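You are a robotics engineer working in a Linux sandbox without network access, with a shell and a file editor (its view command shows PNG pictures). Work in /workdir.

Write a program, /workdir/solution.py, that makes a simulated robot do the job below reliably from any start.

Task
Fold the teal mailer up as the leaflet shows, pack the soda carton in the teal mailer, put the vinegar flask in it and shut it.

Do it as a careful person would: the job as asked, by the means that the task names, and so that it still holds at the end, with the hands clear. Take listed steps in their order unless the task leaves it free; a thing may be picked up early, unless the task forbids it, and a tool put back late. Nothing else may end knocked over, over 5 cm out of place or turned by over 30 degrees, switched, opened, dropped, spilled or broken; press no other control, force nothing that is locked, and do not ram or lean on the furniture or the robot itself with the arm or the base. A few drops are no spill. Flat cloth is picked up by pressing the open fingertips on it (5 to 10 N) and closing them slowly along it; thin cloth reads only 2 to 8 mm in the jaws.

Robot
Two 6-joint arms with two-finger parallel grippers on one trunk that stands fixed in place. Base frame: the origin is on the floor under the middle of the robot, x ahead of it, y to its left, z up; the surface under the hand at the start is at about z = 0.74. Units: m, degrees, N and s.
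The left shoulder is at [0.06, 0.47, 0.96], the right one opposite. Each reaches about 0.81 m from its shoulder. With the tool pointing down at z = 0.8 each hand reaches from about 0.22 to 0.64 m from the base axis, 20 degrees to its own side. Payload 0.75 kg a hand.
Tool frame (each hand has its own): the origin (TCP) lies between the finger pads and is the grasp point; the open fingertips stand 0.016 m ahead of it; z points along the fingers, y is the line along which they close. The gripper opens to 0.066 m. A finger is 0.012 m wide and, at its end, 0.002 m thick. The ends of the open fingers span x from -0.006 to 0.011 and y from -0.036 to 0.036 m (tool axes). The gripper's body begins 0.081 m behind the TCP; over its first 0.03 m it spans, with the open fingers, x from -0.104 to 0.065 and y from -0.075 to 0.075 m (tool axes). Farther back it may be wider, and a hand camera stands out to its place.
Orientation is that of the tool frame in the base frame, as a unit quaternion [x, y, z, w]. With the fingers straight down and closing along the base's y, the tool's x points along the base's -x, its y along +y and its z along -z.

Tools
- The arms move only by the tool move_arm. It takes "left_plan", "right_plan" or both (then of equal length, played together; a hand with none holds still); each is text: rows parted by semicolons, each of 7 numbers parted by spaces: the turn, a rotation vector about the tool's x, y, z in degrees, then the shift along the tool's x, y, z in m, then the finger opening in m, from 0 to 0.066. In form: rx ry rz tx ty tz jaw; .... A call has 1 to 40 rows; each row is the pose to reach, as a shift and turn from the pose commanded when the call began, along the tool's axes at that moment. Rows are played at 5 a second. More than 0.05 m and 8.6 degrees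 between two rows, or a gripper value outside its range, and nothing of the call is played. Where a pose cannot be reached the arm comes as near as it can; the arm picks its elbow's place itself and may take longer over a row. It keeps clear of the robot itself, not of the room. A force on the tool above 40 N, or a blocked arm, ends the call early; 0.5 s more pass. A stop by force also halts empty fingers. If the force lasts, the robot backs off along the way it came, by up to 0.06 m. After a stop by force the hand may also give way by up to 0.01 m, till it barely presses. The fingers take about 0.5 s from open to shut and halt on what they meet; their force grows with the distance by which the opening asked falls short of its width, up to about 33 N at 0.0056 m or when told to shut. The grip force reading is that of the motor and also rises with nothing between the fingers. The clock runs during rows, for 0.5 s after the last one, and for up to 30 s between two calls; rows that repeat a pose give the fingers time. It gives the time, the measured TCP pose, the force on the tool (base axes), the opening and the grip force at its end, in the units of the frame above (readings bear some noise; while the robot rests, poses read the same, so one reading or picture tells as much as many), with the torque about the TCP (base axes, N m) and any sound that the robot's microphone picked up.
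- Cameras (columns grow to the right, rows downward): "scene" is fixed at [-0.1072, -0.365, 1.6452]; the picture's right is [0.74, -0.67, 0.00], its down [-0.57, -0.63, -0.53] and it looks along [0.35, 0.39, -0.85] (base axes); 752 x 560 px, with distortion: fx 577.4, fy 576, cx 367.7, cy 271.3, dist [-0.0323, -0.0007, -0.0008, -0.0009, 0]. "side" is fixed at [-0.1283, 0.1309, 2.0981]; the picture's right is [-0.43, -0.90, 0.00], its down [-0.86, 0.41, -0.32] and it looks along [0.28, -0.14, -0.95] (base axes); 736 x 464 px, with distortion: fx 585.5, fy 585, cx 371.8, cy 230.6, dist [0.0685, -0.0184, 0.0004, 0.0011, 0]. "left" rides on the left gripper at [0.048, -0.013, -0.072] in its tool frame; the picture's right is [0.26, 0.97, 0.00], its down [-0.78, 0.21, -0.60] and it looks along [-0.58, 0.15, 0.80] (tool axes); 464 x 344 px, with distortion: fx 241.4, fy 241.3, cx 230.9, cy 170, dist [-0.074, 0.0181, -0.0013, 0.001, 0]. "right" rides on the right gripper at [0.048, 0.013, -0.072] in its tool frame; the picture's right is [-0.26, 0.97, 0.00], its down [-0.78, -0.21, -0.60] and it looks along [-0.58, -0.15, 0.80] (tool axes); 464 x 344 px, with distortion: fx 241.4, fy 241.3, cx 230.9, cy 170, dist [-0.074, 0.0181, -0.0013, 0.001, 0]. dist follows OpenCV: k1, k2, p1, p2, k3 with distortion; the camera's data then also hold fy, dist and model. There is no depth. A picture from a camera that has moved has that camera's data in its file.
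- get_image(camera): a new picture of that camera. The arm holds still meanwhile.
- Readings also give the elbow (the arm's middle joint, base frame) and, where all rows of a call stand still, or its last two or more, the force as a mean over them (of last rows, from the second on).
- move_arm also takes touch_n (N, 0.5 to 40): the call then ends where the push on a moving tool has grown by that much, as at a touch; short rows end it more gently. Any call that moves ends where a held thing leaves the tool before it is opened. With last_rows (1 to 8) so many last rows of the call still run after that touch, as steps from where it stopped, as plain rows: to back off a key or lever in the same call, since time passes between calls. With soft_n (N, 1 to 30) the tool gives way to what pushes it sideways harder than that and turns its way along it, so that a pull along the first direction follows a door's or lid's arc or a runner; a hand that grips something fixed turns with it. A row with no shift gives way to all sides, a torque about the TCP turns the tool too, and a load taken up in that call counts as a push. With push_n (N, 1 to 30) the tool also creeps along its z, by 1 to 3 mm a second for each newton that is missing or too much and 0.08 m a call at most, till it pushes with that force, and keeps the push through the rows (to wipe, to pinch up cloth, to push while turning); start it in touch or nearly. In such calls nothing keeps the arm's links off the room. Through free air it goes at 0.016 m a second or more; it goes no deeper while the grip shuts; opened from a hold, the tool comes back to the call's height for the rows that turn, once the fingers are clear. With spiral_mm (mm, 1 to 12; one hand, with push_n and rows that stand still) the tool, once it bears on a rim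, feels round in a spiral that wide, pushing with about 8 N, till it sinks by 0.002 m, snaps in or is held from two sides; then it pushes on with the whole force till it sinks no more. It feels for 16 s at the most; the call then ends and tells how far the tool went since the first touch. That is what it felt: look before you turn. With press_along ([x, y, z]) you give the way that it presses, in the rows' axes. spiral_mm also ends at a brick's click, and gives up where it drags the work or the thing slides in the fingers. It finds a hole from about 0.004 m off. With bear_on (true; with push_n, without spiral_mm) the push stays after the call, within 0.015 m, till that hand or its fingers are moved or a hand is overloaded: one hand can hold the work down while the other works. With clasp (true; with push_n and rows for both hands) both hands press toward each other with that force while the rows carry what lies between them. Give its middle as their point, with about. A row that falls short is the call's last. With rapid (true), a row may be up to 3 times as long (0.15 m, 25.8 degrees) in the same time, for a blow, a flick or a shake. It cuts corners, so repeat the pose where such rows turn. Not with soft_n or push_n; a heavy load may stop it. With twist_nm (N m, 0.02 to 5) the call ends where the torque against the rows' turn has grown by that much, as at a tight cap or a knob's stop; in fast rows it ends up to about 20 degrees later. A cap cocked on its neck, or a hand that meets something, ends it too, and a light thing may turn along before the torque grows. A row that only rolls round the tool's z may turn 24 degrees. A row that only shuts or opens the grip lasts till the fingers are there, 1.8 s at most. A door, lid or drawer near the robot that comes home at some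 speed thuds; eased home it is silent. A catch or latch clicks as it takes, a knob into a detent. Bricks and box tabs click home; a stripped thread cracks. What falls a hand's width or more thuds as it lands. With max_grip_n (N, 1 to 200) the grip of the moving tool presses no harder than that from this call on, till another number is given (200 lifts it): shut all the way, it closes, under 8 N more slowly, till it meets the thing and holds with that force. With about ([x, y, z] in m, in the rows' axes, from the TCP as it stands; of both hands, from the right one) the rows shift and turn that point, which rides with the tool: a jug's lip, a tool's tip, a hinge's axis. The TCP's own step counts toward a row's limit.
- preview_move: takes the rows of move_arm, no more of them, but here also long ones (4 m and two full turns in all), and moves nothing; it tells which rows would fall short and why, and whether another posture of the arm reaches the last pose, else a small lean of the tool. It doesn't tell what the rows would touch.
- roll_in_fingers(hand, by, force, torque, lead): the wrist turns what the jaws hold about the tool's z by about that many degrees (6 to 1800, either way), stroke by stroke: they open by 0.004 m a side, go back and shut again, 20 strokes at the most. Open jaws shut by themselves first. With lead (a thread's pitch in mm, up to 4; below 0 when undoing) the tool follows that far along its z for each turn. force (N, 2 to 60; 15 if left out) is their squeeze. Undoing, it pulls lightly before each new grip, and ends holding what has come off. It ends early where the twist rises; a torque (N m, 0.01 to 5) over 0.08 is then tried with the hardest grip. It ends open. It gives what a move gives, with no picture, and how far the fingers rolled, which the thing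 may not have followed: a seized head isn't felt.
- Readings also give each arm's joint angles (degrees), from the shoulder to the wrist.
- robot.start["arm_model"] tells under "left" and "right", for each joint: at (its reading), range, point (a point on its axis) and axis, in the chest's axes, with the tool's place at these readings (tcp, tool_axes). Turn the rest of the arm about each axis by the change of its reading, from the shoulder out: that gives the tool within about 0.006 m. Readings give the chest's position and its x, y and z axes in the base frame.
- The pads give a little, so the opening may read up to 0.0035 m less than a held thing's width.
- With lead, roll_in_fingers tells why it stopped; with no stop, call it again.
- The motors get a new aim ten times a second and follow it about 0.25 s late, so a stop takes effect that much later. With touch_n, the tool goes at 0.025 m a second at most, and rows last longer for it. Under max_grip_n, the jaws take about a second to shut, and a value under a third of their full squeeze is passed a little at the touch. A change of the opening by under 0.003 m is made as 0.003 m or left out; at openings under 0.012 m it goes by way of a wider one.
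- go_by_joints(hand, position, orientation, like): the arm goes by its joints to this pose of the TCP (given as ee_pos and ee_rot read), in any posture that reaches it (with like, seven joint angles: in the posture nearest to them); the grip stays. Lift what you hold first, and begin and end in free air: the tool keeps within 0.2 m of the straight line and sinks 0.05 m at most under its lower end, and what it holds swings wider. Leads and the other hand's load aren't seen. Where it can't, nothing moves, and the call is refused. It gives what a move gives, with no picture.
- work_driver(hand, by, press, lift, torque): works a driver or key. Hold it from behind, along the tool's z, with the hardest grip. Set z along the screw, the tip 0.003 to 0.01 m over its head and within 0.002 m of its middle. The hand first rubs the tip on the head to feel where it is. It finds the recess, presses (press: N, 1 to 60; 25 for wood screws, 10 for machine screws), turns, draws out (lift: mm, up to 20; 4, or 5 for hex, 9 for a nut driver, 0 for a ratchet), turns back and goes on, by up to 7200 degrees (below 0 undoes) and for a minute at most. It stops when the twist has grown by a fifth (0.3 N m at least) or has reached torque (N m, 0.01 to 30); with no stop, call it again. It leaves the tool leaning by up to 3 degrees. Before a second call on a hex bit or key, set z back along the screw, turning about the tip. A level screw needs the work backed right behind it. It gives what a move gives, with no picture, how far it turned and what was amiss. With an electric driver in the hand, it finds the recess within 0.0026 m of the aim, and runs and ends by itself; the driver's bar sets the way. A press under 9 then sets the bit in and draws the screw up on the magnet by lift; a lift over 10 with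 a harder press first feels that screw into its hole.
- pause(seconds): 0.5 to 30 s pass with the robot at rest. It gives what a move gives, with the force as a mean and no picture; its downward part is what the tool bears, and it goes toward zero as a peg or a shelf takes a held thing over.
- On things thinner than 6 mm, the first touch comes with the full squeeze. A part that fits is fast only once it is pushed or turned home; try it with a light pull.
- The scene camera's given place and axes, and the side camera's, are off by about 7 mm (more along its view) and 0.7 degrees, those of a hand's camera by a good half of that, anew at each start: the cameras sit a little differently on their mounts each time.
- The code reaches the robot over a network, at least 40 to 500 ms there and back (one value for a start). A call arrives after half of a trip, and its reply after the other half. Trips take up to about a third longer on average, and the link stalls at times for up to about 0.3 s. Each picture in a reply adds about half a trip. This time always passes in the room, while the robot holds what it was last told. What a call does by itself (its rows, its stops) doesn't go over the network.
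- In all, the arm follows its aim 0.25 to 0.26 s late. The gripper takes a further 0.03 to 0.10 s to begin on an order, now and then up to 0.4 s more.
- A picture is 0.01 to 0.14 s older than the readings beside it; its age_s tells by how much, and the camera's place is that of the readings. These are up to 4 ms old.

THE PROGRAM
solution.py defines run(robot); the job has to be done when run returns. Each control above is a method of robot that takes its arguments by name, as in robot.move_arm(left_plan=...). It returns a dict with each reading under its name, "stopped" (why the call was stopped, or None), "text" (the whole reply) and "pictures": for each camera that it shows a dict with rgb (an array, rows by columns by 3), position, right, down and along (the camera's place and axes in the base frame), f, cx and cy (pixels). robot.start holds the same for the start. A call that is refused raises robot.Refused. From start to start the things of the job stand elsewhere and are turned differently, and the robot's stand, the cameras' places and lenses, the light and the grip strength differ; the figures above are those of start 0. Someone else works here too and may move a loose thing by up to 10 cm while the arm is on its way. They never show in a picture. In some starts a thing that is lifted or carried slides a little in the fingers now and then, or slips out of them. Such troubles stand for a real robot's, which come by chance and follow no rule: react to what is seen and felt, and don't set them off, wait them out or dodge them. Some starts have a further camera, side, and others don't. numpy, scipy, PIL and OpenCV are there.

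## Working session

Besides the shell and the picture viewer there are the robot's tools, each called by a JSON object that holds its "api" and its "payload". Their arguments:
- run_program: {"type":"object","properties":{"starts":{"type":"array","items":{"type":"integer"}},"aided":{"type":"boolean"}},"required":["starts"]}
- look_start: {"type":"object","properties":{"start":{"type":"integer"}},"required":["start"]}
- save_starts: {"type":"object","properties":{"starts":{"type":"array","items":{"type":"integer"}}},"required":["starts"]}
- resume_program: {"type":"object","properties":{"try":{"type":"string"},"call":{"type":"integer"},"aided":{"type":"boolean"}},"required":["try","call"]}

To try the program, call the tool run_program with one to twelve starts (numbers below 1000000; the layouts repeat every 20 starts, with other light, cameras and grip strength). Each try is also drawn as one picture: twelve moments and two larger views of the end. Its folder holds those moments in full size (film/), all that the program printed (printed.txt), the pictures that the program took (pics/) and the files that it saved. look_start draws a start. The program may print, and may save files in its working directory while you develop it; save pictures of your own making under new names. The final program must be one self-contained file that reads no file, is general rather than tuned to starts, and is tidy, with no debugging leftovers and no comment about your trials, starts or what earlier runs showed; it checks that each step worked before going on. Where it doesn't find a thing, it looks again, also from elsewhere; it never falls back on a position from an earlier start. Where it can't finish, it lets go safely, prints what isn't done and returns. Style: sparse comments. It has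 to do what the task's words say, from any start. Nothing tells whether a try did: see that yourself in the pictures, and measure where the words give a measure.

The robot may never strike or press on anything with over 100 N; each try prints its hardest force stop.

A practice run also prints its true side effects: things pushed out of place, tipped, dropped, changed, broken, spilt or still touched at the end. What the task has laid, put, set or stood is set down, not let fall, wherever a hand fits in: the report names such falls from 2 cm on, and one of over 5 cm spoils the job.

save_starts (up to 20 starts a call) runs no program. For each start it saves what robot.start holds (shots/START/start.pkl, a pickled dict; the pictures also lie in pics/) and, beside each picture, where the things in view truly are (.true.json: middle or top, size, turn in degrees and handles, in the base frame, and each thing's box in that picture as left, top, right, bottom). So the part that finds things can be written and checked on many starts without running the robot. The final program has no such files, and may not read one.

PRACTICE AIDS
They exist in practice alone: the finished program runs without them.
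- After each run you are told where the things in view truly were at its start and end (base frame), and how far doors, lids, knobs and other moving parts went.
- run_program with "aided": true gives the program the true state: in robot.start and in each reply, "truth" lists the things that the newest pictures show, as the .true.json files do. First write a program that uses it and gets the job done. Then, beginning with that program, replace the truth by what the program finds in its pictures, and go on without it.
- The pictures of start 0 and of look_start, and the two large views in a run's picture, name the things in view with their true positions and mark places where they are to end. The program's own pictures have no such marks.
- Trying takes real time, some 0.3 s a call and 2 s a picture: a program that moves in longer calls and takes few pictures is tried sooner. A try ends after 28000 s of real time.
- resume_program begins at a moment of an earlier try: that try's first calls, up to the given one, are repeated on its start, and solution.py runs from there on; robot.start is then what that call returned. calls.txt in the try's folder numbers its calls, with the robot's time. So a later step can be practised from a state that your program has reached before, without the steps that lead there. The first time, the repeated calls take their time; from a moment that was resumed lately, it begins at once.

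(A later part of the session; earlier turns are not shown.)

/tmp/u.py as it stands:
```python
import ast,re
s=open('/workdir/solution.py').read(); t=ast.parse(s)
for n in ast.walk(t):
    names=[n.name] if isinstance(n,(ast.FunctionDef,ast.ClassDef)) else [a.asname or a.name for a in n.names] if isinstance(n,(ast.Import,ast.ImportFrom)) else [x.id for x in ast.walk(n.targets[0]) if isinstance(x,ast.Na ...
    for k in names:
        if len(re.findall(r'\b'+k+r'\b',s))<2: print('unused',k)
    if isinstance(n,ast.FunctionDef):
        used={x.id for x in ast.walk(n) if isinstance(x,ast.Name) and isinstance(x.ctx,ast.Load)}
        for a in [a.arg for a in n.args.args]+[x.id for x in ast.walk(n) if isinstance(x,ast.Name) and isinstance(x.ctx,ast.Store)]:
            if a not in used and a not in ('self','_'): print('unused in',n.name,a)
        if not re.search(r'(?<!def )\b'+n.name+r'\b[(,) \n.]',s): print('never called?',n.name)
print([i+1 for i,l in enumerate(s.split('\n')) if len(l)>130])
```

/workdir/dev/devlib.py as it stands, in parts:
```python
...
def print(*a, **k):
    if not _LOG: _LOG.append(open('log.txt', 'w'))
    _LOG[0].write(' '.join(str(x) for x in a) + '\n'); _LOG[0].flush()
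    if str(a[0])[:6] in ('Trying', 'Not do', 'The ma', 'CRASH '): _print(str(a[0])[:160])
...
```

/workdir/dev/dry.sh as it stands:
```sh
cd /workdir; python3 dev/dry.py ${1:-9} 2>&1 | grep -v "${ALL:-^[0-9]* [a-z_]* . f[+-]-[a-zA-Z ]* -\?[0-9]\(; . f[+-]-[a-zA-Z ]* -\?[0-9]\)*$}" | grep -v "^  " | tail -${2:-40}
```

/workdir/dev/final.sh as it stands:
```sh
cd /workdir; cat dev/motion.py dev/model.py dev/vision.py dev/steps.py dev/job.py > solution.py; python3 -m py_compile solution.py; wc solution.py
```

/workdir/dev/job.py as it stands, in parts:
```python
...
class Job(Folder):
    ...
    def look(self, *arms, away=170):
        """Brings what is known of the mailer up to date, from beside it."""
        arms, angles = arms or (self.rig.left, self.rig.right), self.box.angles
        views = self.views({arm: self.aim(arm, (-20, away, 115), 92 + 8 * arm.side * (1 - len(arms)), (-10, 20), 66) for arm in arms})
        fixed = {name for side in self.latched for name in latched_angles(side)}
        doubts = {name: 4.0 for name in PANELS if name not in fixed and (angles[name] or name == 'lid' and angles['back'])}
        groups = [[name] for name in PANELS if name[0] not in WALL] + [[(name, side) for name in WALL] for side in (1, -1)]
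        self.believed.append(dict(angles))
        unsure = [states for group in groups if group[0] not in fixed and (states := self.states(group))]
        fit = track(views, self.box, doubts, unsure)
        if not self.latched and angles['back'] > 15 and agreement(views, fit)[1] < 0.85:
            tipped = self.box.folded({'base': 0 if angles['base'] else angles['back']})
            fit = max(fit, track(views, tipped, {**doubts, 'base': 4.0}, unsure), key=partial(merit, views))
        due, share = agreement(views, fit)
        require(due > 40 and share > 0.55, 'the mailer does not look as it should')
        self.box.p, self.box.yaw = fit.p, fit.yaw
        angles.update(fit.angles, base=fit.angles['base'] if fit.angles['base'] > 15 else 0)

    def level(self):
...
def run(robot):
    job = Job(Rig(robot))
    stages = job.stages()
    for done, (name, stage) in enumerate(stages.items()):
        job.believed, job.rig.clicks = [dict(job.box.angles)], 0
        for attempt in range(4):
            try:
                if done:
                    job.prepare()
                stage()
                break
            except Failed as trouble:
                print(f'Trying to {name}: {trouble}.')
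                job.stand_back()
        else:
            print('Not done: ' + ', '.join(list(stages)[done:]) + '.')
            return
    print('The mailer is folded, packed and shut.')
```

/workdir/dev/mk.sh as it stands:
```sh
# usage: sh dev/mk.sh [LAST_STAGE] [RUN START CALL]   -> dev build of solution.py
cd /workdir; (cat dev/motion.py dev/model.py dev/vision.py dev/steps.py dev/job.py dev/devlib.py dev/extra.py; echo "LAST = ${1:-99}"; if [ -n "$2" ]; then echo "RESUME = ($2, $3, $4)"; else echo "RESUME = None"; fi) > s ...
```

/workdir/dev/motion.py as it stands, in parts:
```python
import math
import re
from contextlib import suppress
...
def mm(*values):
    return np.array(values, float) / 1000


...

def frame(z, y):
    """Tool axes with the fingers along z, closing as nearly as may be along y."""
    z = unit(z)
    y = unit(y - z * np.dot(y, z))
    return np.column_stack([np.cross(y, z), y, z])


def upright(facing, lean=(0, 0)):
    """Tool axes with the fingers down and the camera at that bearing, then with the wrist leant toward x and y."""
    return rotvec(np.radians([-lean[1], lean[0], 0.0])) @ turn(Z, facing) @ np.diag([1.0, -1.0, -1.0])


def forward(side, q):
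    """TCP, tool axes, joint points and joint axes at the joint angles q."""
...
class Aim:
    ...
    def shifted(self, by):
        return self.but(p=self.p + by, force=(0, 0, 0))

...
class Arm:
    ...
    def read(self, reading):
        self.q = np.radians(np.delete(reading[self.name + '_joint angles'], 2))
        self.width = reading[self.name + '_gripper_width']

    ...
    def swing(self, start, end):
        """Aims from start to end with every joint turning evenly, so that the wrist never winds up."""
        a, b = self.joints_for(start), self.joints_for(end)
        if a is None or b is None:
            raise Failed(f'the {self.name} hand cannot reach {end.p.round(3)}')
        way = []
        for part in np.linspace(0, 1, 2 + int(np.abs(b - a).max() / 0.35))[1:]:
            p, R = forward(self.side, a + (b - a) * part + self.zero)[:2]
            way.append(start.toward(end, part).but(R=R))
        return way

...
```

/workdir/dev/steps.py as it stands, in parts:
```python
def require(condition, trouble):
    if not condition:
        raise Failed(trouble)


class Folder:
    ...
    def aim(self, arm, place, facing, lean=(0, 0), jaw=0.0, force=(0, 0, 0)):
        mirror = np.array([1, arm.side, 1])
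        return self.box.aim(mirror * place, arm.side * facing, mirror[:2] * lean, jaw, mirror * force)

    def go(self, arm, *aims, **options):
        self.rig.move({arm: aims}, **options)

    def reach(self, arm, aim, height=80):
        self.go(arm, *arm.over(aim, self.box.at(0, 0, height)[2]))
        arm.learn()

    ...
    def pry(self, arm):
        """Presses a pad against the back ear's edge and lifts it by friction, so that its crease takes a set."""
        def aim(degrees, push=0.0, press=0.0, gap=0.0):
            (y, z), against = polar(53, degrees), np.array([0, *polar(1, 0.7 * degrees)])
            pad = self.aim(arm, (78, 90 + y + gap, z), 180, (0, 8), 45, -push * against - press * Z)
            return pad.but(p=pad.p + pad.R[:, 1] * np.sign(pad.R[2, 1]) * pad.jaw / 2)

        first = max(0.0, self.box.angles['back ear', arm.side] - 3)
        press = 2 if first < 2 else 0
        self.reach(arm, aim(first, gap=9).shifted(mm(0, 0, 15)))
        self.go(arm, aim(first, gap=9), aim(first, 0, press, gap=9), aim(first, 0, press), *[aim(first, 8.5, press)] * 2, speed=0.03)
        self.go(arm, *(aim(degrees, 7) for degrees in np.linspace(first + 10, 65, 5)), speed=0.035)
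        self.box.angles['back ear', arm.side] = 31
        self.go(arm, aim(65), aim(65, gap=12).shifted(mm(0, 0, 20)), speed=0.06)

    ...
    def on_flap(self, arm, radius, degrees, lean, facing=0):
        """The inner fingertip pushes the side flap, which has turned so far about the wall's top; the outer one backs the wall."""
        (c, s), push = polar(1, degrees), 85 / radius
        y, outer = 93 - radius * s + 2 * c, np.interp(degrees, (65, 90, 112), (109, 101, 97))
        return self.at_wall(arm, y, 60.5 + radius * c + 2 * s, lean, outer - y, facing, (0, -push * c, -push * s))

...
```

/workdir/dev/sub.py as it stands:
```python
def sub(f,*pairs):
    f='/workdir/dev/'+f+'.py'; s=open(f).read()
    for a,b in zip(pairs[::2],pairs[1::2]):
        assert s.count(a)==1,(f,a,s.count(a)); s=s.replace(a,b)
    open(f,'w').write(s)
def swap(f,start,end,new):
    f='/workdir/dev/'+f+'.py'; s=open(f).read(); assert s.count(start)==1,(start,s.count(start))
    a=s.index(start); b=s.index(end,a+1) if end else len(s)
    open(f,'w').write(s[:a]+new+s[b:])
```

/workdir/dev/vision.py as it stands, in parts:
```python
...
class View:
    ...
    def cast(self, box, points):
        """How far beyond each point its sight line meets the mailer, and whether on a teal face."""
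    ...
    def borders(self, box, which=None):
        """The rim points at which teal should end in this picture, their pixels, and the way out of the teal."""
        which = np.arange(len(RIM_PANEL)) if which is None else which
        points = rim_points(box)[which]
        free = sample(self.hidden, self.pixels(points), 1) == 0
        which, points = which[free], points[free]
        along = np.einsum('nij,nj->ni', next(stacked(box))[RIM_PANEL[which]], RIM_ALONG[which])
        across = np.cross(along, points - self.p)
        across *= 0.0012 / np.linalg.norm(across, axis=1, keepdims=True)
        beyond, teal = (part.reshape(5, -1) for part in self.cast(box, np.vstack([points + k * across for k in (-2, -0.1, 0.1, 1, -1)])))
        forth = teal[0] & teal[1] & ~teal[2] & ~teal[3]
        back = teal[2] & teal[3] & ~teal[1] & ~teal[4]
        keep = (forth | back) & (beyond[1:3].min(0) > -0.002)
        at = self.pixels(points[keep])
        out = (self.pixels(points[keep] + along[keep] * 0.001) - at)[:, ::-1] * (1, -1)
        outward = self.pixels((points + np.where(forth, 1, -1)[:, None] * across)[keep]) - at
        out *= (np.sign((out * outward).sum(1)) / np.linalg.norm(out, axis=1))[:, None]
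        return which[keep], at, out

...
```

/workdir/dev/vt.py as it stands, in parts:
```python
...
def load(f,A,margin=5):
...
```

```bash
cd /workdir; for d in runs/05[4678]_* runs/06*; do grep LOOK $d/log.txt | awk -v d=$d '{split($6,e,","); if (e[1]^2+e[2]^2>400 || e[3]^2>25 || $9<0.72) print d, $0}' | cut -c6-140; done; python3 - <<'E'
import glob,pickle,math
for R in glob.glob('/workdir/runs/05[78]_*')+glob.glob('/workdir/runs/061_*'):
    for l in open(R+'/log.txt'):
        w=l.split()
        if len(w)>3 and w[1]=='LOOK':
            st=pickle.load(open(R+'/p%03d.pkl'%int(w[0]),'rb'))['state']; x,y,yaw=map(float,w[3].split(','))
            if math.hypot(x-st['box']['p'][0]*1000,y-st['box']['p'][1]*1000)>25: print(R[14:],st['stage'],(st['box']['p']*1000).round(),l[:100].strip())
E
```

```text
054_start10 119 LOOK l 303,-1,0.8 err 2.7,-0.4,0.7 ag 302 0.70 BACK 30(34) LID 4(0) 1s
054_start10 119 LOOK l 302,-4,0.6 err 1.9,-3.3,0.5 ag 305 0.34 BASE 26(0) BACK 38(34) LID -21(0) Lbe 91(87) Rbe 82(86) 2s
054_start2 97 LOOK l 346,-5,-1.5 err -4.2,-5.0,-0.5 ag 335 0.29 BASE 19(0) BACK 29(35) LID -15(0) Lbe 91(88) 1s
054_start3 412 LOOK lr 371,6,-6.5 err -1.6,-0.4,0.0 ag 514 0.69 LID 53(65) TUCK 52(49) Lw 96(92) Lt 84(81) Rw 100(94) Rt 84(81) 6s
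054_start3 419 LOOK lr 371,5,-6.7 err -1.7,-0.8,-0.2 ag 487 0.71 LID 53(54) TUCK 51(50) Lw 96(92) Lt 84(81) Rw 100(94) Rt 84(81) 5s
054_start3 430 LOOK lr 370,-86,6.9 err -1.6,0.5,-0.7 ag 419 0.69 LID 52(54) TUCK 58(55) Lw 100(93) Rt 84(81) 4s
054_start3 441 LOOK lr 374,-79,7.0 err -2.2,-0.0,-0.4 ag 557 0.63 FRONT 94(91) LID 55(60) TUCK 28(22) Lw 98(93) Rt 84(81) 4s
054_start7 106 LOOK l 261,42,-24.3 err -44.5,46.2,-23.1 ag 254 0.19 BASE 34(0) BACK 40(35) LID -3(-0) Lbe 93(86) Rbe 79(84) 1s
056_start11 106 LOOK l 297,34,-23.4 err -46.8,32.0,-23.6 ag 269 0.19 BASE 31(0) BACK 37(36) Lbe 92(87) 2s
056_start13 120 LOOK l 303,41,-24.4 err -49.8,34.2,-24.8 ag 275 0.18 BASE 32(0) BACK 40(35) LID -5(0) Lbe 96(86) Rbe 82(88) 2s
056_start15 121 LOOK l 347,-2,0.6 err 2.4,2.6,0.8 ag 297 0.71 BACK 31(34) LID 4(0) 1s
056_start15 121 LOOK l 347,-6,0.5 err 1.8,-0.7,0.6 ag 329 0.35 BASE 18(0) BACK 26(34) LID -15(0) Lbe 94(89) Rbe 84(87) 2s
056_start5 119 LOOK l 304,42,-24.2 err -41.3,43.3,-23.5 ag 279 0.19 BASE 31(0) BACK 35(35) Lbe 96(86) Rbe 83(86) 2s
056_start5 177 LOOK l 337,-7,1.3 err -22.5,-3.5,2.2 ag 184 0.24 BASE 45(0) FRONT 60(87) BACK 52(46) LID 5(-0) Lfe 54(92) Lbe 92(88) Rfe
056_start6 119 LOOK l 346,1,-0.4 err 4.6,-5.7,-0.5 ag 303 0.62 BACK 33(36) LID 4(0) Rbe 84(87) 2s
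056_start6 119 LOOK l 302,41,-24.5 err -39.4,34.0,-24.6 ag 275 0.19 BASE 30(0) BACK 37(36) LID -4(0) Lbe 97(88) Rbe 83(87) 2s
056_start6 309 LOOK r 367,0,-0.1 err 5.3,-3.9,-1.2 ag 161 0.70 Rt 84(81) 1s
057_start12 119 LOOK l 300,37,-23.1 err -41.5,39.3,-23.5 ag 269 0.20 BASE 32(0) BACK 34(36) Lbe 96(86) Rbe 81(88) 1s
057_start14 97 LOOK l 300,41,-24.9 err -44.7,44.3,-24.0 ag 271 0.19 BASE 31(0) BACK 38(36) LID -3(-0) Lbe 95(86) Rbe 83(86) 1s
057_start16 106 LOOK l 291,34,-20.1 err -56.2,34.6,-20.2 ag 276 0.20 BASE 35(0) BACK 38(36) Lbe 94(87) 1s
057_start16 302 LOOK r 371,2,0.2 err 0.2,0.4,-0.5 ag 179 0.65 Lt 84(89) Li 96(91) Rt 84(81) 1s
057_start17 119 LOOK l 302,40,-25.0 err -41.3,43.6,-25.5 ag 273 0.19 BASE 32(0) BACK 37(35) Lbe 96(85) Rbe 83(87) 1s
057_start17 170 LOOK l 272,92,-40.7 err -92.7,93.3,-39.8 ag 128 0.22 BASE 43(0) FRONT 97(85) BACK 56(46) Lfe -18(-9) Rfe -10(-9) 2s
057_start19 119 LOOK l 303,41,-25.7 err -44.6,34.4,-26.1 ag 276 0.20 BASE 31(0) BACK 35(36) Lbe 94(84) Rbe 84(87) 1s
057_start19 420 LOOK lr 361,-1,0.2 err 0.4,-6.3,-0.5 ag 477 0.71 LID 53(53) TUCK 53(51) Lw 97(93) Lt 84(81) Rt 84(81) 5s
057_start20 106 LOOK l 266,41,-24.8 err -38.0,37.2,-24.3 ag 282 0.18 BASE 30(0) BACK 36(36) Lbe 98(88) 1s
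057_start29 396 LOOK lr 360,-4,1.0 err 0.6,-1.3,-0.2 ag 579 0.54 FRONT 107(91) LID 53(53) TUCK 54(52) 5s
057_start29 403 LOOK lr 360,-4,1.0 err 0.7,-1.1,-0.2 ag 562 0.56 FRONT 111(91) LID 53(53) TUCK 54(52) Lw 95(92) 5s
058_start22 97 LOOK l 298,38,-24.9 err -48.9,36.1,-25.5 ag 270 0.19 BASE 29(0) BACK 35(36) LID -3(0) Lbe 95(88) Rbe 84(88) 1s
058_start23 120 LOOK l 295,43,-24.9 err -53.1,41.7,-25.4 ag 263 0.20 BASE 33(0) BACK 40(36) LID -4(0) Lbe 93(84) Rbe 81(85) 1s
058_start25 119 LOOK l 301,40,-25.3 err -41.1,43.4,-24.0 ag 280 0.21 BASE 32(0) BACK 38(36) Lbe 95(86) 1s
058_start27 106 LOOK l 303,-4,0.4 err 0.8,-0.6,1.2 ag 334 0.29 BASE 23(0) BACK 32(34) LID -17(0) Lbe 89(86) Rbe 81(85) 1s
058_start30 119 LOOK l 303,-4,0.3 err 2.4,-2.5,0.7 ag 307 0.61 BACK 31(36) LID 5(0) 1s
058_start30 119 LOOK l 260,34,-23.2 err -41.0,34.9,-22.8 ag 279 0.19 BASE 30(0) BACK 37(36) LID -3(0) Lbe 94(86) Rbe 82(86) 1s
058_start33 120 LOOK l 300,37,-25.0 err -47.5,33.4,-25.7 ag 271 0.20 BASE 31(0) BACK 36(35) Lbe 93(84) Rbe 84(87) 1s
058_start33 316 LOOK r 361,-1,-0.6 err -1.0,-4.3,-0.6 ag 166 0.71 1s
060_start50 121 LOOK l 307,-1,-0.3 err 1.5,-2.1,0.7 ag 289 0.61 BACK 33(36) LID 5(0) 2s
060_start50 121 LOOK l 260,39,-24.4 err -45.7,37.7,-23.4 ag 269 0.18 BASE 35(0) BACK 42(36) LID -3(0) Lbe 95(88) Rbe 81(87) 2s
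060_start55 121 LOOK l 338,-4,1.0 err 1.8,2.8,0.6 ag 305 0.67 BACK 32(36) LID 4(0) 2s
060_start55 121 LOOK l 292,35,-23.0 err -44.7,41.1,-23.4 ag 276 0.20 BASE 33(0) BACK 39(36) LID -3(0) Lbe 96(88) Rbe 82(86) 2s
061_start43 120 LOOK l 289,37,-23.4 err -49.5,36.3,-23.4 ag 272 0.21 BASE 33(0) BACK 37(35) Lbe 93(87) 2s
061_start44 106 LOOK l 297,36,-25.0 err -28.0,35.2,-25.2 ag 281 0.16 BASE 28(0) BACK 34(35) Lbe 95(87) 2s
061_start46 119 LOOK l 291,38,-25.1 err -40.6,33.3,-25.5 ag 276 0.20 BASE 31(0) BACK 36(35) Lbe 95(87) Rbe 84(88) 2s
061_start47 106 LOOK l 309,-1,0.2 err 2.6,3.3,1.5 ag 305 0.70 BACK 32(36) LID 3(0) 2s
061_start47 106 LOOK l 263,38,-23.6 err -44.1,42.4,-22.3 ag 279 0.20 BASE 32(0) BACK 38(36) LID -3(0) Lbe 95(88) Rbe 81(84) 2s
061_start50 119 LOOK l 307,0,-0.3 err 1.3,-0.9,0.5 ag 290 0.65 BACK 33(36) LID 4(-0) 2s
061_start50 119 LOOK l 258,42,-25.1 err -48.2,40.9,-24.3 ag 270 0.17 BASE 36(0) BACK 43(36) LID -3(-0) Lbe 95(88) Rbe 81(86) 2s
061_start51 106 LOOK l 290,35,-23.9 err -41.1,32.8,-24.1 ag 284 0.20 BASE 31(0) BACK 33(34) Lbe 95(87) 2s
061_start55 121 LOOK l 339,-4,0.8 err 1.5,2.5,0.6 ag 303 0.68 BACK 32(36) LID 4(0) 2s
061_start55 121 LOOK l 291,37,-23.8 err -46.6,43.4,-24.0 ag 275 0.19 BASE 32(0) BACK 40(36) LID -4(0) Lbe 95(88) Rbe 82(87) 2s
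061_start57 119 LOOK l 283,45,-26.0 err -50.6,46.9,-25.3 ag 268 0.20 BASE 36(0) BACK 42(35) Lbe 95(87) Rbe 82(85) 2s
057_start16 3 [345.   0. 749.] 106 LOOK l 291,34,-20.1 err -56.2,34.6,-20.2 ag 276 0.20 BASE 35(0) BACK 38(36) Lbe 94(87) 1s
057_start19 3 [345.   0. 750.] 119 LOOK l 303,41,-25.7 err -44.6,34.4,-26.1 ag 276 0.20 BASE 31(0) BACK 35(36) Lbe 94(84) Rbe 84(87
057_start17 3 [345.   0. 749.] 119 LOOK l 302,40,-25.0 err -41.3,43.6,-25.5 ag 273 0.19 BASE 32(0) BACK 37(35) Lbe 96(85) Rbe 83(87
057_start17 4 [369.   2. 749.] 170 LOOK l 272,92,-40.7 err -92.7,93.3,-39.8 ag 128 0.22 BASE 43(0) FRONT 97(85) BACK 56(46) Lfe -18
058_start23 3 [345.   0. 750.] 120 LOOK l 295,43,-24.9 err -53.1,41.7,-25.4 ag 263 0.20 BASE 33(0) BACK 40(36) LID -4(0) Lbe 93(84)
058_start30 3 [304.   0. 749.] 119 LOOK l 260,34,-23.2 err -41.0,34.9,-22.8 ag 279 0.19 BASE 30(0) BACK 37(36) LID -3(0) Lbe 94(86)
058_start22 3 [345.   0. 749.] 97 LOOK l 298,38,-24.9 err -48.9,36.1,-25.5 ag 270 0.19 BASE 29(0) BACK 35(36) LID -3(0) Lbe 95(88)
057_start14 3 [345.   0. 748.] 97 LOOK l 300,41,-24.9 err -44.7,44.3,-24.0 ag 271 0.19 BASE 31(0) BACK 38(36) LID -3(-0) Lbe 95(86)
058_start33 3 [345.   0. 749.] 120 LOOK l 300,37,-25.0 err -47.5,33.4,-25.7 ag 271 0.20 BASE 31(0) BACK 36(35) Lbe 93(84) Rbe 84(87
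057_start12 3 [345.   0. 749.] 119 LOOK l 300,37,-23.1 err -41.5,39.3,-23.5 ag 269 0.20 BASE 32(0) BACK 34(36) Lbe 96(86) Rbe 81(88
058_start25 3 [345.   0. 749.] 119 LOOK l 301,40,-25.3 err -41.1,43.4,-24.0 ag 280 0.21 BASE 32(0) BACK 38(36) Lbe 95(86) 1s
057_start20 3 [308.   0. 749.] 106 LOOK l 266,41,-24.8 err -38.0,37.2,-24.3 ag 282 0.18 BASE 30(0) BACK 36(36) Lbe 98(88) 1s
061_start47 3 [306.   0. 749.] 106 LOOK l 263,38,-23.6 err -44.1,42.4,-22.3 ag 279 0.20 BASE 32(0) BACK 38(36) LID -3(0) Lbe 95(88)
061_start55 3 [335.   0. 748.] 121 LOOK l 291,37,-23.8 err -46.6,43.4,-24.0 ag 275 0.19 BASE 32(0) BACK 40(36) LID -4(0) Lbe 95(88)
061_start46 3 [335.   0. 749.] 119 LOOK l 291,38,-25.1 err -40.6,33.3,-25.5 ag 276 0.20 BASE 31(0) BACK 36(35) Lbe 95(87) Rbe 84(88
061_start44 3 [335.   0. 748.] 106 LOOK l 297,36,-25.0 err -28.0,35.2,-25.2 ag 281 0.16 BASE 28(0) BACK 34(35) Lbe 95(87) 2s
061_start50 3 [303.   0. 749.] 119 LOOK l 258,42,-25.1 err -48.2,40.9,-24.3 ag 270 0.17 BASE 36(0) BACK 43(36) LID -3(-0) Lbe 95(88
061_start57 3 [335.   0. 749.] 119 LOOK l 283,45,-26.0 err -50.6,46.9,-25.3 ag 268 0.20 BASE 36(0) BACK 42(35) Lbe 95(87) Rbe 82(85
061_start43 3 [335.   0. 750.] 120 LOOK l 289,37,-23.4 err -49.5,36.3,-23.4 ag 272 0.21 BASE 33(0) BACK 37(35) Lbe 93(87) 2s
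061_start51 3 [335.   0. 749.] 106 LOOK l 290,35,-23.9 err -41.1,32.8,-24.1 ag 284 0.20 BASE 31(0) BACK 33(34) Lbe 95(87) 2s
```

```bash
cd /workdir; python3 - <<'E'
exec(open('dev/sub.py').read())
swap('motion',"def frame(z, y):","def upright(","")
sub('motion',"""            p, R = forward(self.side, a + (b - a) * part + self.zero)[:2]
            way""","""            R = forward(self.side, a + (b - a) * part + self.zero)[1]
            way""","import math\n",'"""Folds the teal mailer, packs the soda carton and the vinegar flask in it, and shuts it."""\nimport math\n')
sub('vision',"""        beyond, teal = (part.reshape(5, -1) for part in self.cast(box, np.vstack([points + k * across for k in (-2, -0.1, 0.1, 1, -1)])))
""","""        probes = np.vstack([points + k * across for k in (-2, -0.1, 0.1, 1, -1)])
        beyond, teal = (part.reshape(5, -1) for part in self.cast(box, probes))
""")
sub('steps',"""        self.reach(arm, aim(first, gap=9).shifted(mm(0, 0, 15)))
        self.go(arm, aim(first, gap=9), aim(first, 0, press, gap=9),""","""        beside = aim(first, gap=9)
        self.reach(arm, beside.shifted(mm(0, 0, 15)))
        self.go(arm, beside, aim(first, 0, press, gap=9),""",
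"The inner fingertip pushes the side flap, which has turned so far about the wall's top; the outer one backs the wall.",
"The inner fingertip pushes the side flap, turned so far about the wall's top; the outer one backs the wall.")
sub('job',"""        views = self.views({arm: self.aim(arm, (-20, away, 115), 92 + 8 * arm.side * (1 - len(arms)), (-10, 20), 66) for arm in arms})
""","""        both = len(arms) == 2
        views = self.views({arm: self.aim(arm, (-20, away, 115), 92 - 8 * arm.side * both, (-10, 20), 66) for arm in arms})
""","share > 0.55","share > 0.45","""        self.box.p, self.box.yaw = fit.p, fit.yaw
        angles.update(fit.angles, base=fit.angles['base'] if fit.angles['base'] > 15 else 0)
""","""        moved = np.linalg.norm(fit.p - self.box.p) > 0.025
        self.box.p, self.box.yaw = fit.p, fit.yaw
        angles.update(fit.angles, base=fit.angles['base'] if fit.angles['base'] > 15 else 0)
        require(both or not moved, 'the mailer has moved')
""","for attempt in range(4)","for _ in range(4)")
E
sh dev/mk.sh; sh dev/dry.sh 9 2; sh dev/final.sh; python3 /tmp/u.py; python3 /tmp/d.py | head -3
```

```text
The mailer is folded, packed and shut.
dry ok 988 s 299 calls
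 1367  7899 65212 solution.py
[]
['black', 'ook as it should', 'iler is in sight', ' is not in sight', ' is not in sight', 'ok']
['white', 'ook as it should', 'iler is in sight', ' is not in sight', ' is not in sight', 'ok']
['teal', 'ook as it should', 'ank do not agree', ' is not in sight', ' is not in sight', 'ok']
```

{"api": "run_program", "payload": {"starts": [100,201,305,408,509,612,713,814,916,1019]}}

```text
start 100: the program ran to its end; ended at 1028 s after 414 calls; force stops 0; side effects: none; picture: runs/062_start100/film.png
truly, at the start (base frame, m): teal mailer middle [0.292, 0.03, 0.75], turned -90.0 degrees; soda carton middle [0.244, 0.327, 0.764], turned 52.0 degrees; teal mailer inside top [0.296, 0.03, 0.752], turned -90.0 degrees; vinegar flask middle [0.28, -0.332, 0.761], turned -28.0 degrees; teal mailer right back ear middle [0.377, -0.085, 0.75], turned to 0.0 degrees (shut 90.0, open 0.0); teal mailer right outer wall middle [0.292, -0.093, 0.75], turned to 0.0 degrees (shut 90.0, open 0.0); teal mailer right wall top middle [0.292, -0.126, 0.75], turned to -0.0 degrees (shut 90.0, open 0.0); teal mailer right inner wall middle [0.292, -0.158, 0.75], turned to -0.0 degrees (shut 90.0, open 0.0); teal mailer right lid wing middle [0.463, -0.074, 0.75], turned to 0.0 degrees (shut 90.0, open 0.0); teal mailer right front ear middle [0.207, -0.085, 0.75], turned to -0.0 degrees (shut 90.0, open 0.0); teal mailer back wall middle [0.378, 0.03, 0.75], turned to -0.0 degrees (shut 90.0, open 0.0); cleaning kit board middle [0.37, 0.03, 0.744], turned -90.0 degrees; teal mailer left wall top middle [0.292, 0.186, 0.75], turned to -0.0 degrees (shut 90.0, open 0.0); teal mailer left outer wall middle [0.292, 0.153, 0.75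], turned to 0.0 degrees (shut 90.0, open 0.0); teal mailer left inner wall middle [0.292, 0.218, 0.75], turned to -0.0 degrees (shut 90.0, open 0.0); teal mailer left back ear middle [0.377, 0.145, 0.75], turned to -0.0 degrees (shut 90.0, open 0.0)
truly, at the end (base frame, m): teal mailer middle [0.361, 0.003, 0.75], turned -92.0 degrees; soda carton middle [0.368, 0.035, 0.767], turned 178.0 degrees; teal mailer inside top [0.365, 0.003, 0.752], turned -92.0 degrees; vinegar flask middle [0.366, -0.032, 0.764], turned 177.0 degrees; teal mailer right wall top middle [0.358, -0.087, 0.81], turned to 88.3 degrees (shut 90.0, open 0.0); teal mailer left wall top middle [0.365, 0.094, 0.81], turned to 82.3 degrees (shut 90.0, open 0.0); teal mailer left front ear middle [0.333, 0.095, 0.779], turned to 89.5 degrees (shut 90.0, open 0.0); teal mailer right outer wall middle [0.358, -0.09, 0.78], turned to 89.5 degrees (shut 90.0, open 0.0); teal mailer left outer wall middle [0.365, 0.097, 0.78], turned to 89.6 degrees (shut 90.0, open 0.0); teal mailer right front ear middle [0.326, -0.085, 0.779], turned to 89.5 degrees (shut 90.0, open 0.0); teal mailer right inner wall middle [0.358, -0.083, 0.781], turned to 91.0 degrees (shut 90.0, open 0.0); teal mailer right lid wing middle [0.359, -0.077, 0.786], turned to 93.5 degrees (shut 90.0, open 0.0); teal mailer left inner wall middle [0.365, 0.09, 0.781], turned to 96.9 degrees (shut 90.0, open 0.0); teal mailer left lid wing middle [0.365, 0.084, 0.786], turned to 93.0 degrees (shut 90.0, open 0.0); teal mailer right back ear middle [0.389, -0.088, 0.778], turned to 89.5 degrees (shut 90.0, open 0.0); teal mailer left back ear middle [0.396, 0.092, 0.778], turned to 89.5 degrees (shut 90.0, open 0.0)
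truly, parts that move: teal mailer right back ear turns from 90 (shut) to 0 (open) degrees: 0 at the start, 0 to 166.1 on the way, 89.5 at the end; teal mailer right outer wall turns from 90 (shut) to 0 (open) degrees: 0 at the start, -0.5 to 90.4 on the way, 89.5 at the end; teal mailer right wall top turns from 90 (shut) to 0 (open) degrees: -0 at the start, -0.2 to 98 on the way, 88.3 at the end; teal mailer right inner wall turns from 90 (shut) to 0 (open) degrees: -0 at the start, -0 to 110.3 on the way, 91 at the end; teal mailer right lid wing turns from 90 (shut) to 0 (open) degrees: 0 at the start, 0 to 170.2 on the way, 93.5 at the end; teal mailer right front ear turns from 90 (shut) to 0 (open) degrees: -0 at the start, -19.4 to 172 on the way, 89.5 at the end; teal mailer back wall turns from 90 (shut) to 0 (open) degrees: -0 at the start, -0 to 91.3 on the way, 91.2 at the end; teal mailer left wall top turns from 90 (shut) to 0 (open) degrees: -0 at the start, -0.2 to 97.8 on the way, 82.3 at the end
The mailer is folded, packed and shut.

start 201: the program ran to its end; ended at 966 s after 413 calls; force stops 0; side effects: none; picture: runs/062_start201/film.png
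truly, at the start (base frame, m): teal mailer middle [0.342, 0.03, 0.75], turned -90.0 degrees; soda carton middle [0.341, 0.353, 0.764], turned -56.0 degrees; teal mailer inside top [0.346, 0.03, 0.752], turned -90.0 degrees; vinegar flask middle [0.407, -0.262, 0.761], turned -134.0 degrees; teal mailer left outer wall middle [0.342, 0.153, 0.75], turned to 0.0 degrees (shut 90.0, open 0.0); teal mailer left wall top middle [0.342, 0.186, 0.75], turned to -0.0 degrees (shut 90.0, open 0.0); teal mailer left front ear middle [0.257, 0.145, 0.75], turned to -0.0 degrees (shut 90.0, open 0.0); teal mailer left inner wall middle [0.342, 0.218, 0.75], turned to -0.0 degrees (shut 90.0, open 0.0); teal mailer right outer wall middle [0.342, -0.093, 0.75], turned to 0.0 degrees (shut 90.0, open 0.0); teal mailer right wall top middle [0.342, -0.126, 0.75], turned to -0.0 degrees (shut 90.0, open 0.0); teal mailer right inner wall middle [0.342, -0.158, 0.75], turned to -0.0 degrees (shut 90.0, open 0.0); teal mailer right front ear middle [0.257, -0.085, 0.75], turned to -0.0 degrees (shut 90.0, open 0.0); teal mailer left back ear middle [0.427, 0.145, 0.75], turned to 0.0 degrees (shut 90.0, open 0.0); teal mailer right back ear middle [0.427, -0.085, 0.75], turned to 0.0 degrees (shut 90.0, open 0.0); teal mailer front wall middle [0.256, 0.03, 0.75], turned to 0.0 degrees (shut 90.0, open 0.0); teal mailer back wall middle [0.428, 0.03, 0.75], turned to -0.0 degrees (shut 90.0, open 0.0)
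truly, at the end (base frame, m): teal mailer middle [0.355, -0.004, 0.75], turned -95.0 degrees; soda carton middle [0.362, 0.029, 0.767], turned 175.0 degrees; teal mailer inside top [0.359, -0.005, 0.752], turned -95.0 degrees; vinegar flask middle [0.357, -0.041, 0.764], turned -6.0 degrees; teal mailer left wall top middle [0.362, 0.085, 0.81], turned to 82.7 degrees (shut 90.0, open 0.0); teal mailer right wall top middle [0.347, -0.094, 0.81], turned to 81.3 degrees (shut 90.0, open 0.0); teal mailer left front ear middle [0.33, 0.088, 0.779], turned to 89.5 degrees (shut 90.0, open 0.0); teal mailer left outer wall middle [0.363, 0.089, 0.78], turned to 89.6 degrees (shut 90.0, open 0.0); teal mailer left inner wall middle [0.362, 0.082, 0.781], turned to 96.5 degrees (shut 90.0, open 0.0); teal mailer right outer wall middle [0.347, -0.098, 0.78], turned to 89.6 degrees (shut 90.0, open 0.0); teal mailer left lid wing middle [0.362, 0.076, 0.786], turned to 93.3 degrees (shut 90.0, open 0.0); teal mailer right front ear middle [0.315, -0.092, 0.779], turned to 89.5 degrees (shut 90.0, open 0.0); teal mailer right inner wall middle [0.348, -0.091, 0.782], turned to 97.9 degrees (shut 90.0, open 0.0); teal mailer right lid wing middle [0.348, -0.085, 0.786], turned to 93.3 degrees (shut 90.0, open 0.0); teal mailer right back ear middle [0.378, -0.097, 0.778], turned to 89.5 degrees (shut 90.0, open 0.0); teal mailer left back ear middle [0.393, 0.083, 0.778], turned to 89.5 degrees (shut 90.0, open 0.0)
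truly, parts that move: teal mailer left outer wall turns from 90 (shut) to 0 (open) degrees: 0 at the start, -1.1 to 90.2 on the way, 89.6 at the end; teal mailer left wall top turns from 90 (shut) to 0 (open) degrees: -0 at the start, -0.1 to 98 on the way, 82.7 at the end; teal mailer left front ear turns from 90 (shut) to 0 (open) degrees: -0 at the start, -27.5 to 172 on the way, 89.5 at the end; teal mailer left inner wall turns from 90 (shut) to 0 (open) degrees: -0 at the start, -0 to 107 on the way, 96.5 at the end; teal mailer right outer wall turns from 90 (shut) to 0 (open) degrees: 0 at the start, -0.7 to 90.4 on the way, 89.6 at the end; teal mailer right wall top turns from 90 (shut) to 0 (open) degrees: -0 at the start, -0.1 to 98 on the way, 81.3 at the end; teal mailer right inner wall turns from 90 (shut) to 0 (open) degrees: -0 at the start, -0 to 109.2 on the way, 97.9 at the end; teal mailer right front ear turns from 90 (shut) to 0 (open) degrees: -0 at the start, -27.5 to 172 on the way, 89.5 at the end
The mailer is folded, packed and shut.

start 305: the program ran to its end; ended at 1168 s after 433 calls; force stops 0; side effects: none; picture: runs/062_start305/film.png
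truly, at the start (base frame, m): teal mailer middle [0.342, 0.03, 0.75], turned -90.0 degrees; soda carton middle [0.32, 0.354, 0.764], turned 16.0 degrees; teal mailer inside top [0.346, 0.03, 0.752], turned -90.0 degrees; vinegar flask middle [0.323, -0.307, 0.761], turned 147.0 degrees; teal mailer left inner wall middle [0.342, 0.218, 0.75], turned to -0.0 degrees (shut 90.0, open 0.0); teal mailer left wall top middle [0.342, 0.186, 0.75], turned to -0.0 degrees (shut 90.0, open 0.0); teal mailer left outer wall middle [0.342, 0.153, 0.75], turned to 0.0 degrees (shut 90.0, open 0.0); teal mailer left back ear middle [0.427, 0.145, 0.75], turned to 0.0 degrees (shut 90.0, open 0.0); teal mailer left front ear middle [0.257, 0.145, 0.75], turned to -0.0 degrees (shut 90.0, open 0.0); teal mailer left lid wing middle [0.513, 0.133, 0.75], turned to 0.0 degrees (shut 90.0, open 0.0); teal mailer right front ear middle [0.257, -0.085, 0.75], turned to -0.0 degrees (shut 90.0, open 0.0); teal mailer right outer wall middle [0.342, -0.093, 0.75], turned to 0.0 degrees (shut 90.0, open 0.0); teal mailer back wall middle [0.428, 0.03, 0.75], turned to -0.0 degrees (shut 90.0, open 0.0); teal mailer right wall top middle [0.342, -0.126, 0.75], turned to -0.0 degrees (shut 90.0, open 0.0); cleaning kit board middle [0.42, 0.03, 0.744], turned -90.0 degrees; teal mailer right inner wall middle [0.342, -0.158, 0.75], turned to -0.0 degrees (shut 90.0, open 0.0)
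truly, at the end (base frame, m): teal mailer middle [0.353, -0.007, 0.75], turned -91.0 degrees; soda carton middle [0.36, 0.026, 0.767], turned -1.0 degrees; vinegar flask middle [0.359, -0.043, 0.764], turned 179.0 degrees; teal mailer left wall top middle [0.355, 0.084, 0.81], turned to 85.3 degrees (shut 90.0, open 0.0); teal mailer right wall top middle [0.352, -0.097, 0.81], turned to 83.9 degrees (shut 90.0, open 0.0); teal mailer left outer wall middle [0.355, 0.087, 0.78], turned to 89.5 degrees (shut 90.0, open 0.0); teal mailer right outer wall middle [0.352, -0.1, 0.78], turned to 89.6 degrees (shut 90.0, open 0.0); teal mailer left front ear middle [0.323, 0.084, 0.779], turned to 89.5 degrees (shut 90.0, open 0.0); teal mailer right front ear middle [0.32, -0.096, 0.779], turned to 89.5 degrees (shut 90.0, open 0.0); teal mailer left inner wall middle [0.355, 0.08, 0.781], turned to 93.9 degrees (shut 90.0, open 0.0); teal mailer left lid wing middle [0.355, 0.074, 0.786], turned to 93.0 degrees (shut 90.0, open 0.0); teal mailer right inner wall middle [0.352, -0.093, 0.781], turned to 95.3 degrees (shut 90.0, open 0.0); teal mailer right lid wing middle [0.352, -0.087, 0.786], turned to 94.1 degrees (shut 90.0, open 0.0); teal mailer left back ear middle [0.386, 0.083, 0.778], turned to 89.5 degrees (shut 90.0, open 0.0); teal mailer right back ear middle [0.383, -0.097, 0.778], turned to 89.5 degrees (shut 90.0, open 0.0); teal mailer lid middle [0.354, -0.007, 0.807], turned to 91.1 degrees (shut 90.0, open 0.0)
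truly, parts that move: teal mailer left inner wall turns from 90 (shut) to 0 (open) degrees: -0 at the start, -0 to 109.3 on the way, 93.9 at the end; teal mailer left wall top turns from 90 (shut) to 0 (open) degrees: -0 at the start, -0.2 to 97.2 on the way, 85.3 at the end; teal mailer left outer wall turns from 90 (shut) to 0 (open) degrees: 0 at the start, -1.1 to 90.4 on the way, 89.5 at the end; teal mailer left back ear turns from 90 (shut) to 0 (open) degrees: 0 at the start, 0 to 168.8 on the way, 89.5 at the end; teal mailer left front ear turns from 90 (shut) to 0 (open) degrees: -0 at the start, -19 to 170.2 on the way, 89.5 at the end; teal mailer left lid wing turns from 90 (shut) to 0 (open) degrees: 0 at the start, -0.6 to 172 on the way, 93 at the end; teal mailer right front ear turns from 90 (shut) to 0 (open) degrees: -0 at the start, -19 to 172 on the way, 89.5 at the end; teal mailer right outer wall turns from 90 (shut) to 0 (open) degrees: 0 at the start, -1.1 to 90.4 on the way, 89.6 at the end
Trying to pack the soda carton: a move ended early: stopped in row 10 (left hand): the force on the tool changed by as much as was asked; the commanded pose now lies on the row's line, as far along as the tool got.
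The mailer is folded, packed and shut.

start 408: the program ran to its end; ended at 1011 s after 417 calls; force stops 0; side effects: none; picture: runs/062_start408/film.png
truly, at the start (base frame, m): teal mailer middle [0.342, -0.02, 0.75], turned -90.0 degrees; soda carton middle [0.36, 0.35, 0.764], turned -133.0 degrees; teal mailer inside top [0.346, -0.02, 0.752], turned -90.0 degrees; vinegar flask middle [0.359, -0.359, 0.761], turned 10.0 degrees; teal mailer left outer wall middle [0.342, 0.103, 0.75], turned to 0.0 degrees (shut 90.0, open 0.0); teal mailer left wall top middle [0.342, 0.136, 0.75], turned to -0.0 degrees (shut 90.0, open 0.0); teal mailer left inner wall middle [0.342, 0.168, 0.75], turned to -0.0 degrees (shut 90.0, open 0.0); teal mailer left front ear middle [0.257, 0.095, 0.75], turned to -0.0 degrees (shut 90.0, open 0.0); teal mailer left back ear middle [0.427, 0.095, 0.75], turned to 0.0 degrees (shut 90.0, open 0.0); teal mailer front wall middle [0.256, -0.02, 0.75], turned to 0.0 degrees (shut 90.0, open 0.0); teal mailer back wall middle [0.428, -0.02, 0.75], turned to -0.0 degrees (shut 90.0, open 0.0); cleaning kit board middle [0.42, -0.02, 0.744], turned -90.0 degrees; teal mailer left lid wing middle [0.513, 0.083, 0.75], turned to 0.0 degrees (shut 90.0, open 0.0); teal mailer right wall top middle [0.342, -0.176, 0.75], turned to -0.0 degrees (shut 90.0, open 0.0); teal mailer right outer wall middle [0.342, -0.143, 0.75], turned to 0.0 degrees (shut 90.0, open 0.0); teal mailer right inner wall middle [0.342, -0.208, 0.75], turned to -0.0 degrees (shut 90.0, open 0.0)
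truly, at the end (base frame, m): teal mailer middle [0.361, -0.011, 0.75], turned -90.0 degrees; soda carton middle [0.368, 0.021, 0.767], turned 179.0 degrees; teal mailer inside top [0.365, -0.011, 0.752], turned -90.0 degrees; vinegar flask middle [0.367, -0.045, 0.764], turned 179.0 degrees; teal mailer left wall top middle [0.361, 0.079, 0.81], turned to 81.0 degrees (shut 90.0, open 0.0); teal mailer right wall top middle [0.36, -0.101, 0.809], turned to 94.0 degrees (shut 90.0, open 0.0); teal mailer left outer wall middle [0.361, 0.082, 0.78], turned to 89.6 degrees (shut 90.0, open 0.0); teal mailer left front ear middle [0.33, 0.079, 0.779], turned to 89.5 degrees (shut 90.0, open 0.0); teal mailer right outer wall middle [0.36, -0.105, 0.78], turned to 89.6 degrees (shut 90.0, open 0.0); teal mailer left inner wall middle [0.361, 0.075, 0.782], turned to 98.2 degrees (shut 90.0, open 0.0); teal mailer right front ear middle [0.329, -0.101, 0.779], turned to 89.5 degrees (shut 90.0, open 0.0); teal mailer left lid wing middle [0.362, 0.07, 0.786], turned to 93.2 degrees (shut 90.0, open 0.0); teal mailer right lid wing middle [0.361, -0.092, 0.786], turned to 93.4 degrees (shut 90.0, open 0.0); teal mailer right inner wall middle [0.361, -0.097, 0.78], turned to 85.3 degrees (shut 90.0, open 0.0); teal mailer left back ear middle [0.392, 0.079, 0.778], turned to 89.5 degrees (shut 90.0, open 0.0); teal mailer right back ear middle [0.391, -0.101, 0.778], turned to 89.5 degrees (shut 90.0, open 0.0)
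truly, parts that move: teal mailer left outer wall turns from 90 (shut) to 0 (open) degrees: 0 at the start, -1.1 to 90.1 on the way, 89.6 at the end; teal mailer left wall top turns from 90 (shut) to 0 (open) degrees: -0 at the start, -0.2 to 97.5 on the way, 81 at the end; teal mailer left inner wall turns from 90 (shut) to 0 (open) degrees: -0 at the start, -0 to 109.2 on the way, 98.2 at the end; teal mailer left front ear turns from 90 (shut) to 0 (open) degrees: -0 at the start, -24.7 to 172 on the way, 89.5 at the end; teal mailer left back ear turns from 90 (shut) to 0 (open) degrees: 0 at the start, 0 to 168.8 on the way, 89.5 at the end; teal mailer front wall turns from 90 (shut) to 0 (open) degrees: 0 at the start, 0 to 145.3 on the way, 89.3 at the end; teal mailer back wall turns from 90 (shut) to 0 (open) degrees: -0 at the start, -0 to 91.3 on the way, 91.1 at the end; teal mailer left lid wing turns from 90 (shut) to 0 (open) degrees: 0 at the start, 0 to 172 on the way, 93.2 at the end
Trying to shut the mailer: the lid does not stay shut.
The mailer is folded, packed and shut.

start 509: the program ran to its end; ended at 1075 s after 407 calls; force stops 0; side effects: none; picture: runs/062_start509/film.png
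truly, at the start (base frame, m): teal mailer middle [0.342, -0.02, 0.75], turned -90.0 degrees; soda carton middle [0.42, 0.328, 0.764], turned 124.0 degrees; teal mailer inside top [0.346, -0.02, 0.752], turned -90.0 degrees; vinegar flask middle [0.389, -0.373, 0.761], turned -18.0 degrees; teal mailer left wall top middle [0.342, 0.136, 0.75], turned to -0.0 degrees (shut 90.0, open 0.0); teal mailer left inner wall middle [0.342, 0.168, 0.75], turned to -0.0 degrees (shut 90.0, open 0.0); teal mailer left outer wall middle [0.342, 0.103, 0.75], turned to 0.0 degrees (shut 90.0, open 0.0); teal mailer left front ear middle [0.257, 0.095, 0.75], turned to -0.0 degrees (shut 90.0, open 0.0); teal mailer left back ear middle [0.427, 0.095, 0.75], turned to 0.0 degrees (shut 90.0, open 0.0); teal mailer right outer wall middle [0.342, -0.143, 0.75], turned to 0.0 degrees (shut 90.0, open 0.0); teal mailer right wall top middle [0.342, -0.176, 0.75], turned to -0.0 degrees (shut 90.0, open 0.0); teal mailer right front ear middle [0.257, -0.135, 0.75], turned to -0.0 degrees (shut 90.0, open 0.0); teal mailer right inner wall middle [0.342, -0.208, 0.75], turned to -0.0 degrees (shut 90.0, open 0.0); teal mailer right back ear middle [0.427, -0.135, 0.75], turned to 0.0 degrees (shut 90.0, open 0.0); teal mailer front wall middle [0.256, -0.02, 0.75], turned to 0.0 degrees (shut 90.0, open 0.0); teal mailer back wall middle [0.428, -0.02, 0.75], turned to -0.0 degrees (shut 90.0, open 0.0)
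truly, at the end (base frame, m): teal mailer middle [0.365, 0.004, 0.75], turned -91.0 degrees; soda carton middle [0.375, 0.036, 0.767], turned -1.0 degrees; teal mailer inside top [0.369, 0.004, 0.752], turned -91.0 degrees; vinegar flask middle [0.369, -0.032, 0.764], turned -2.0 degrees; teal mailer left wall top middle [0.367, 0.095, 0.81], turned to 81.4 degrees (shut 90.0, open 0.0); teal mailer right wall top middle [0.363, -0.086, 0.81], turned to 81.8 degrees (shut 90.0, open 0.0); teal mailer left outer wall middle [0.367, 0.098, 0.78], turned to 89.6 degrees (shut 90.0, open 0.0); teal mailer left front ear middle [0.335, 0.095, 0.779], turned to 89.5 degrees (shut 90.0, open 0.0); teal mailer left inner wall middle [0.367, 0.091, 0.782], turned to 97.9 degrees (shut 90.0, open 0.0); teal mailer right outer wall middle [0.363, -0.089, 0.78], turned to 89.6 degrees (shut 90.0, open 0.0); teal mailer left lid wing middle [0.367, 0.086, 0.786], turned to 92.0 degrees (shut 90.0, open 0.0); teal mailer right inner wall middle [0.363, -0.082, 0.781], turned to 97.4 degrees (shut 90.0, open 0.0); teal mailer right lid wing middle [0.363, -0.076, 0.786], turned to 93.7 degrees (shut 90.0, open 0.0); teal mailer left back ear middle [0.398, 0.094, 0.778], turned to 89.5 degrees (shut 90.0, open 0.0); teal mailer right back ear middle [0.394, -0.086, 0.778], turned to 89.5 degrees (shut 90.0, open 0.0); teal mailer lid middle [0.365, 0.004, 0.807], turned to 91.1 degrees (shut 90.0, open 0.0)
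truly, parts that move: teal mailer left wall top turns from 90 (shut) to 0 (open) degrees: -0 at the start, -0 to 97 on the way, 81.4 at the end; teal mailer left inner wall turns from 90 (shut) to 0 (open) degrees: -0 at the start, -0 to 109.2 on the way, 97.9 at the end; teal mailer left outer wall turns from 90 (shut) to 0 (open) degrees: 0 at the start, -4.5 to 90.4 on the way, 89.6 at the end; teal mailer left front ear turns from 90 (shut) to 0 (open) degrees: -0 at the start, -24.8 to 172 on the way, 89.5 at the end; teal mailer left back ear turns from 90 (shut) to 0 (open) degrees: 0 at the start, 0 to 165.1 on the way, 89.5 at the end; teal mailer right outer wall turns from 90 (shut) to 0 (open) degrees: 0 at the start, -1.1 to 90.4 on the way, 89.6 at the end; teal mailer right wall top turns from 90 (shut) to 0 (open) degrees: -0 at the start, -0.1 to 98.2 on the way, 81.8 at the end; teal mailer right front ear turns from 90 (shut) to 0 (open) degrees: -0 at the start, -24.8 to 172 on the way, 89.5 at the end
The mailer is folded, packed and shut.

start 612: the program ran to its end; ended at 1019 s after 419 calls; force stops 0; side effects: none; picture: runs/062_start612/film.png
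truly, at the start (base frame, m): teal mailer middle [0.342, 0.03, 0.75], turned -90.0 degrees; soda carton middle [0.331, 0.31, 0.764], turned 109.0 degrees; teal mailer inside top [0.346, 0.03, 0.752], turned -90.0 degrees; vinegar flask middle [0.321, -0.308, 0.761], turned -18.0 degrees; teal mailer right outer wall middle [0.342, -0.093, 0.75], turned to 0.0 degrees (shut 90.0, open 0.0); teal mailer right wall top middle [0.342, -0.126, 0.75], turned to -0.0 degrees (shut 90.0, open 0.0); teal mailer right inner wall middle [0.342, -0.158, 0.75], turned to -0.0 degrees (shut 90.0, open 0.0); teal mailer right front ear middle [0.257, -0.085, 0.75], turned to -0.0 degrees (shut 90.0, open 0.0); teal mailer right back ear middle [0.427, -0.085, 0.75], turned to 0.0 degrees (shut 90.0, open 0.0); teal mailer left inner wall middle [0.342, 0.218, 0.75], turned to -0.0 degrees (shut 90.0, open 0.0); teal mailer left wall top middle [0.342, 0.186, 0.75], turned to -0.0 degrees (shut 90.0, open 0.0); teal mailer left outer wall middle [0.342, 0.153, 0.75], turned to 0.0 degrees (shut 90.0, open 0.0); teal mailer front wall middle [0.256, 0.03, 0.75], turned to 0.0 degrees (shut 90.0, open 0.0); teal mailer back wall middle [0.428, 0.03, 0.75], turned to -0.0 degrees (shut 90.0, open 0.0); cleaning kit board middle [0.42, 0.03, 0.744], turned -90.0 degrees; teal mailer left back ear middle [0.427, 0.145, 0.75], turned to 0.0 degrees (shut 90.0, open 0.0)
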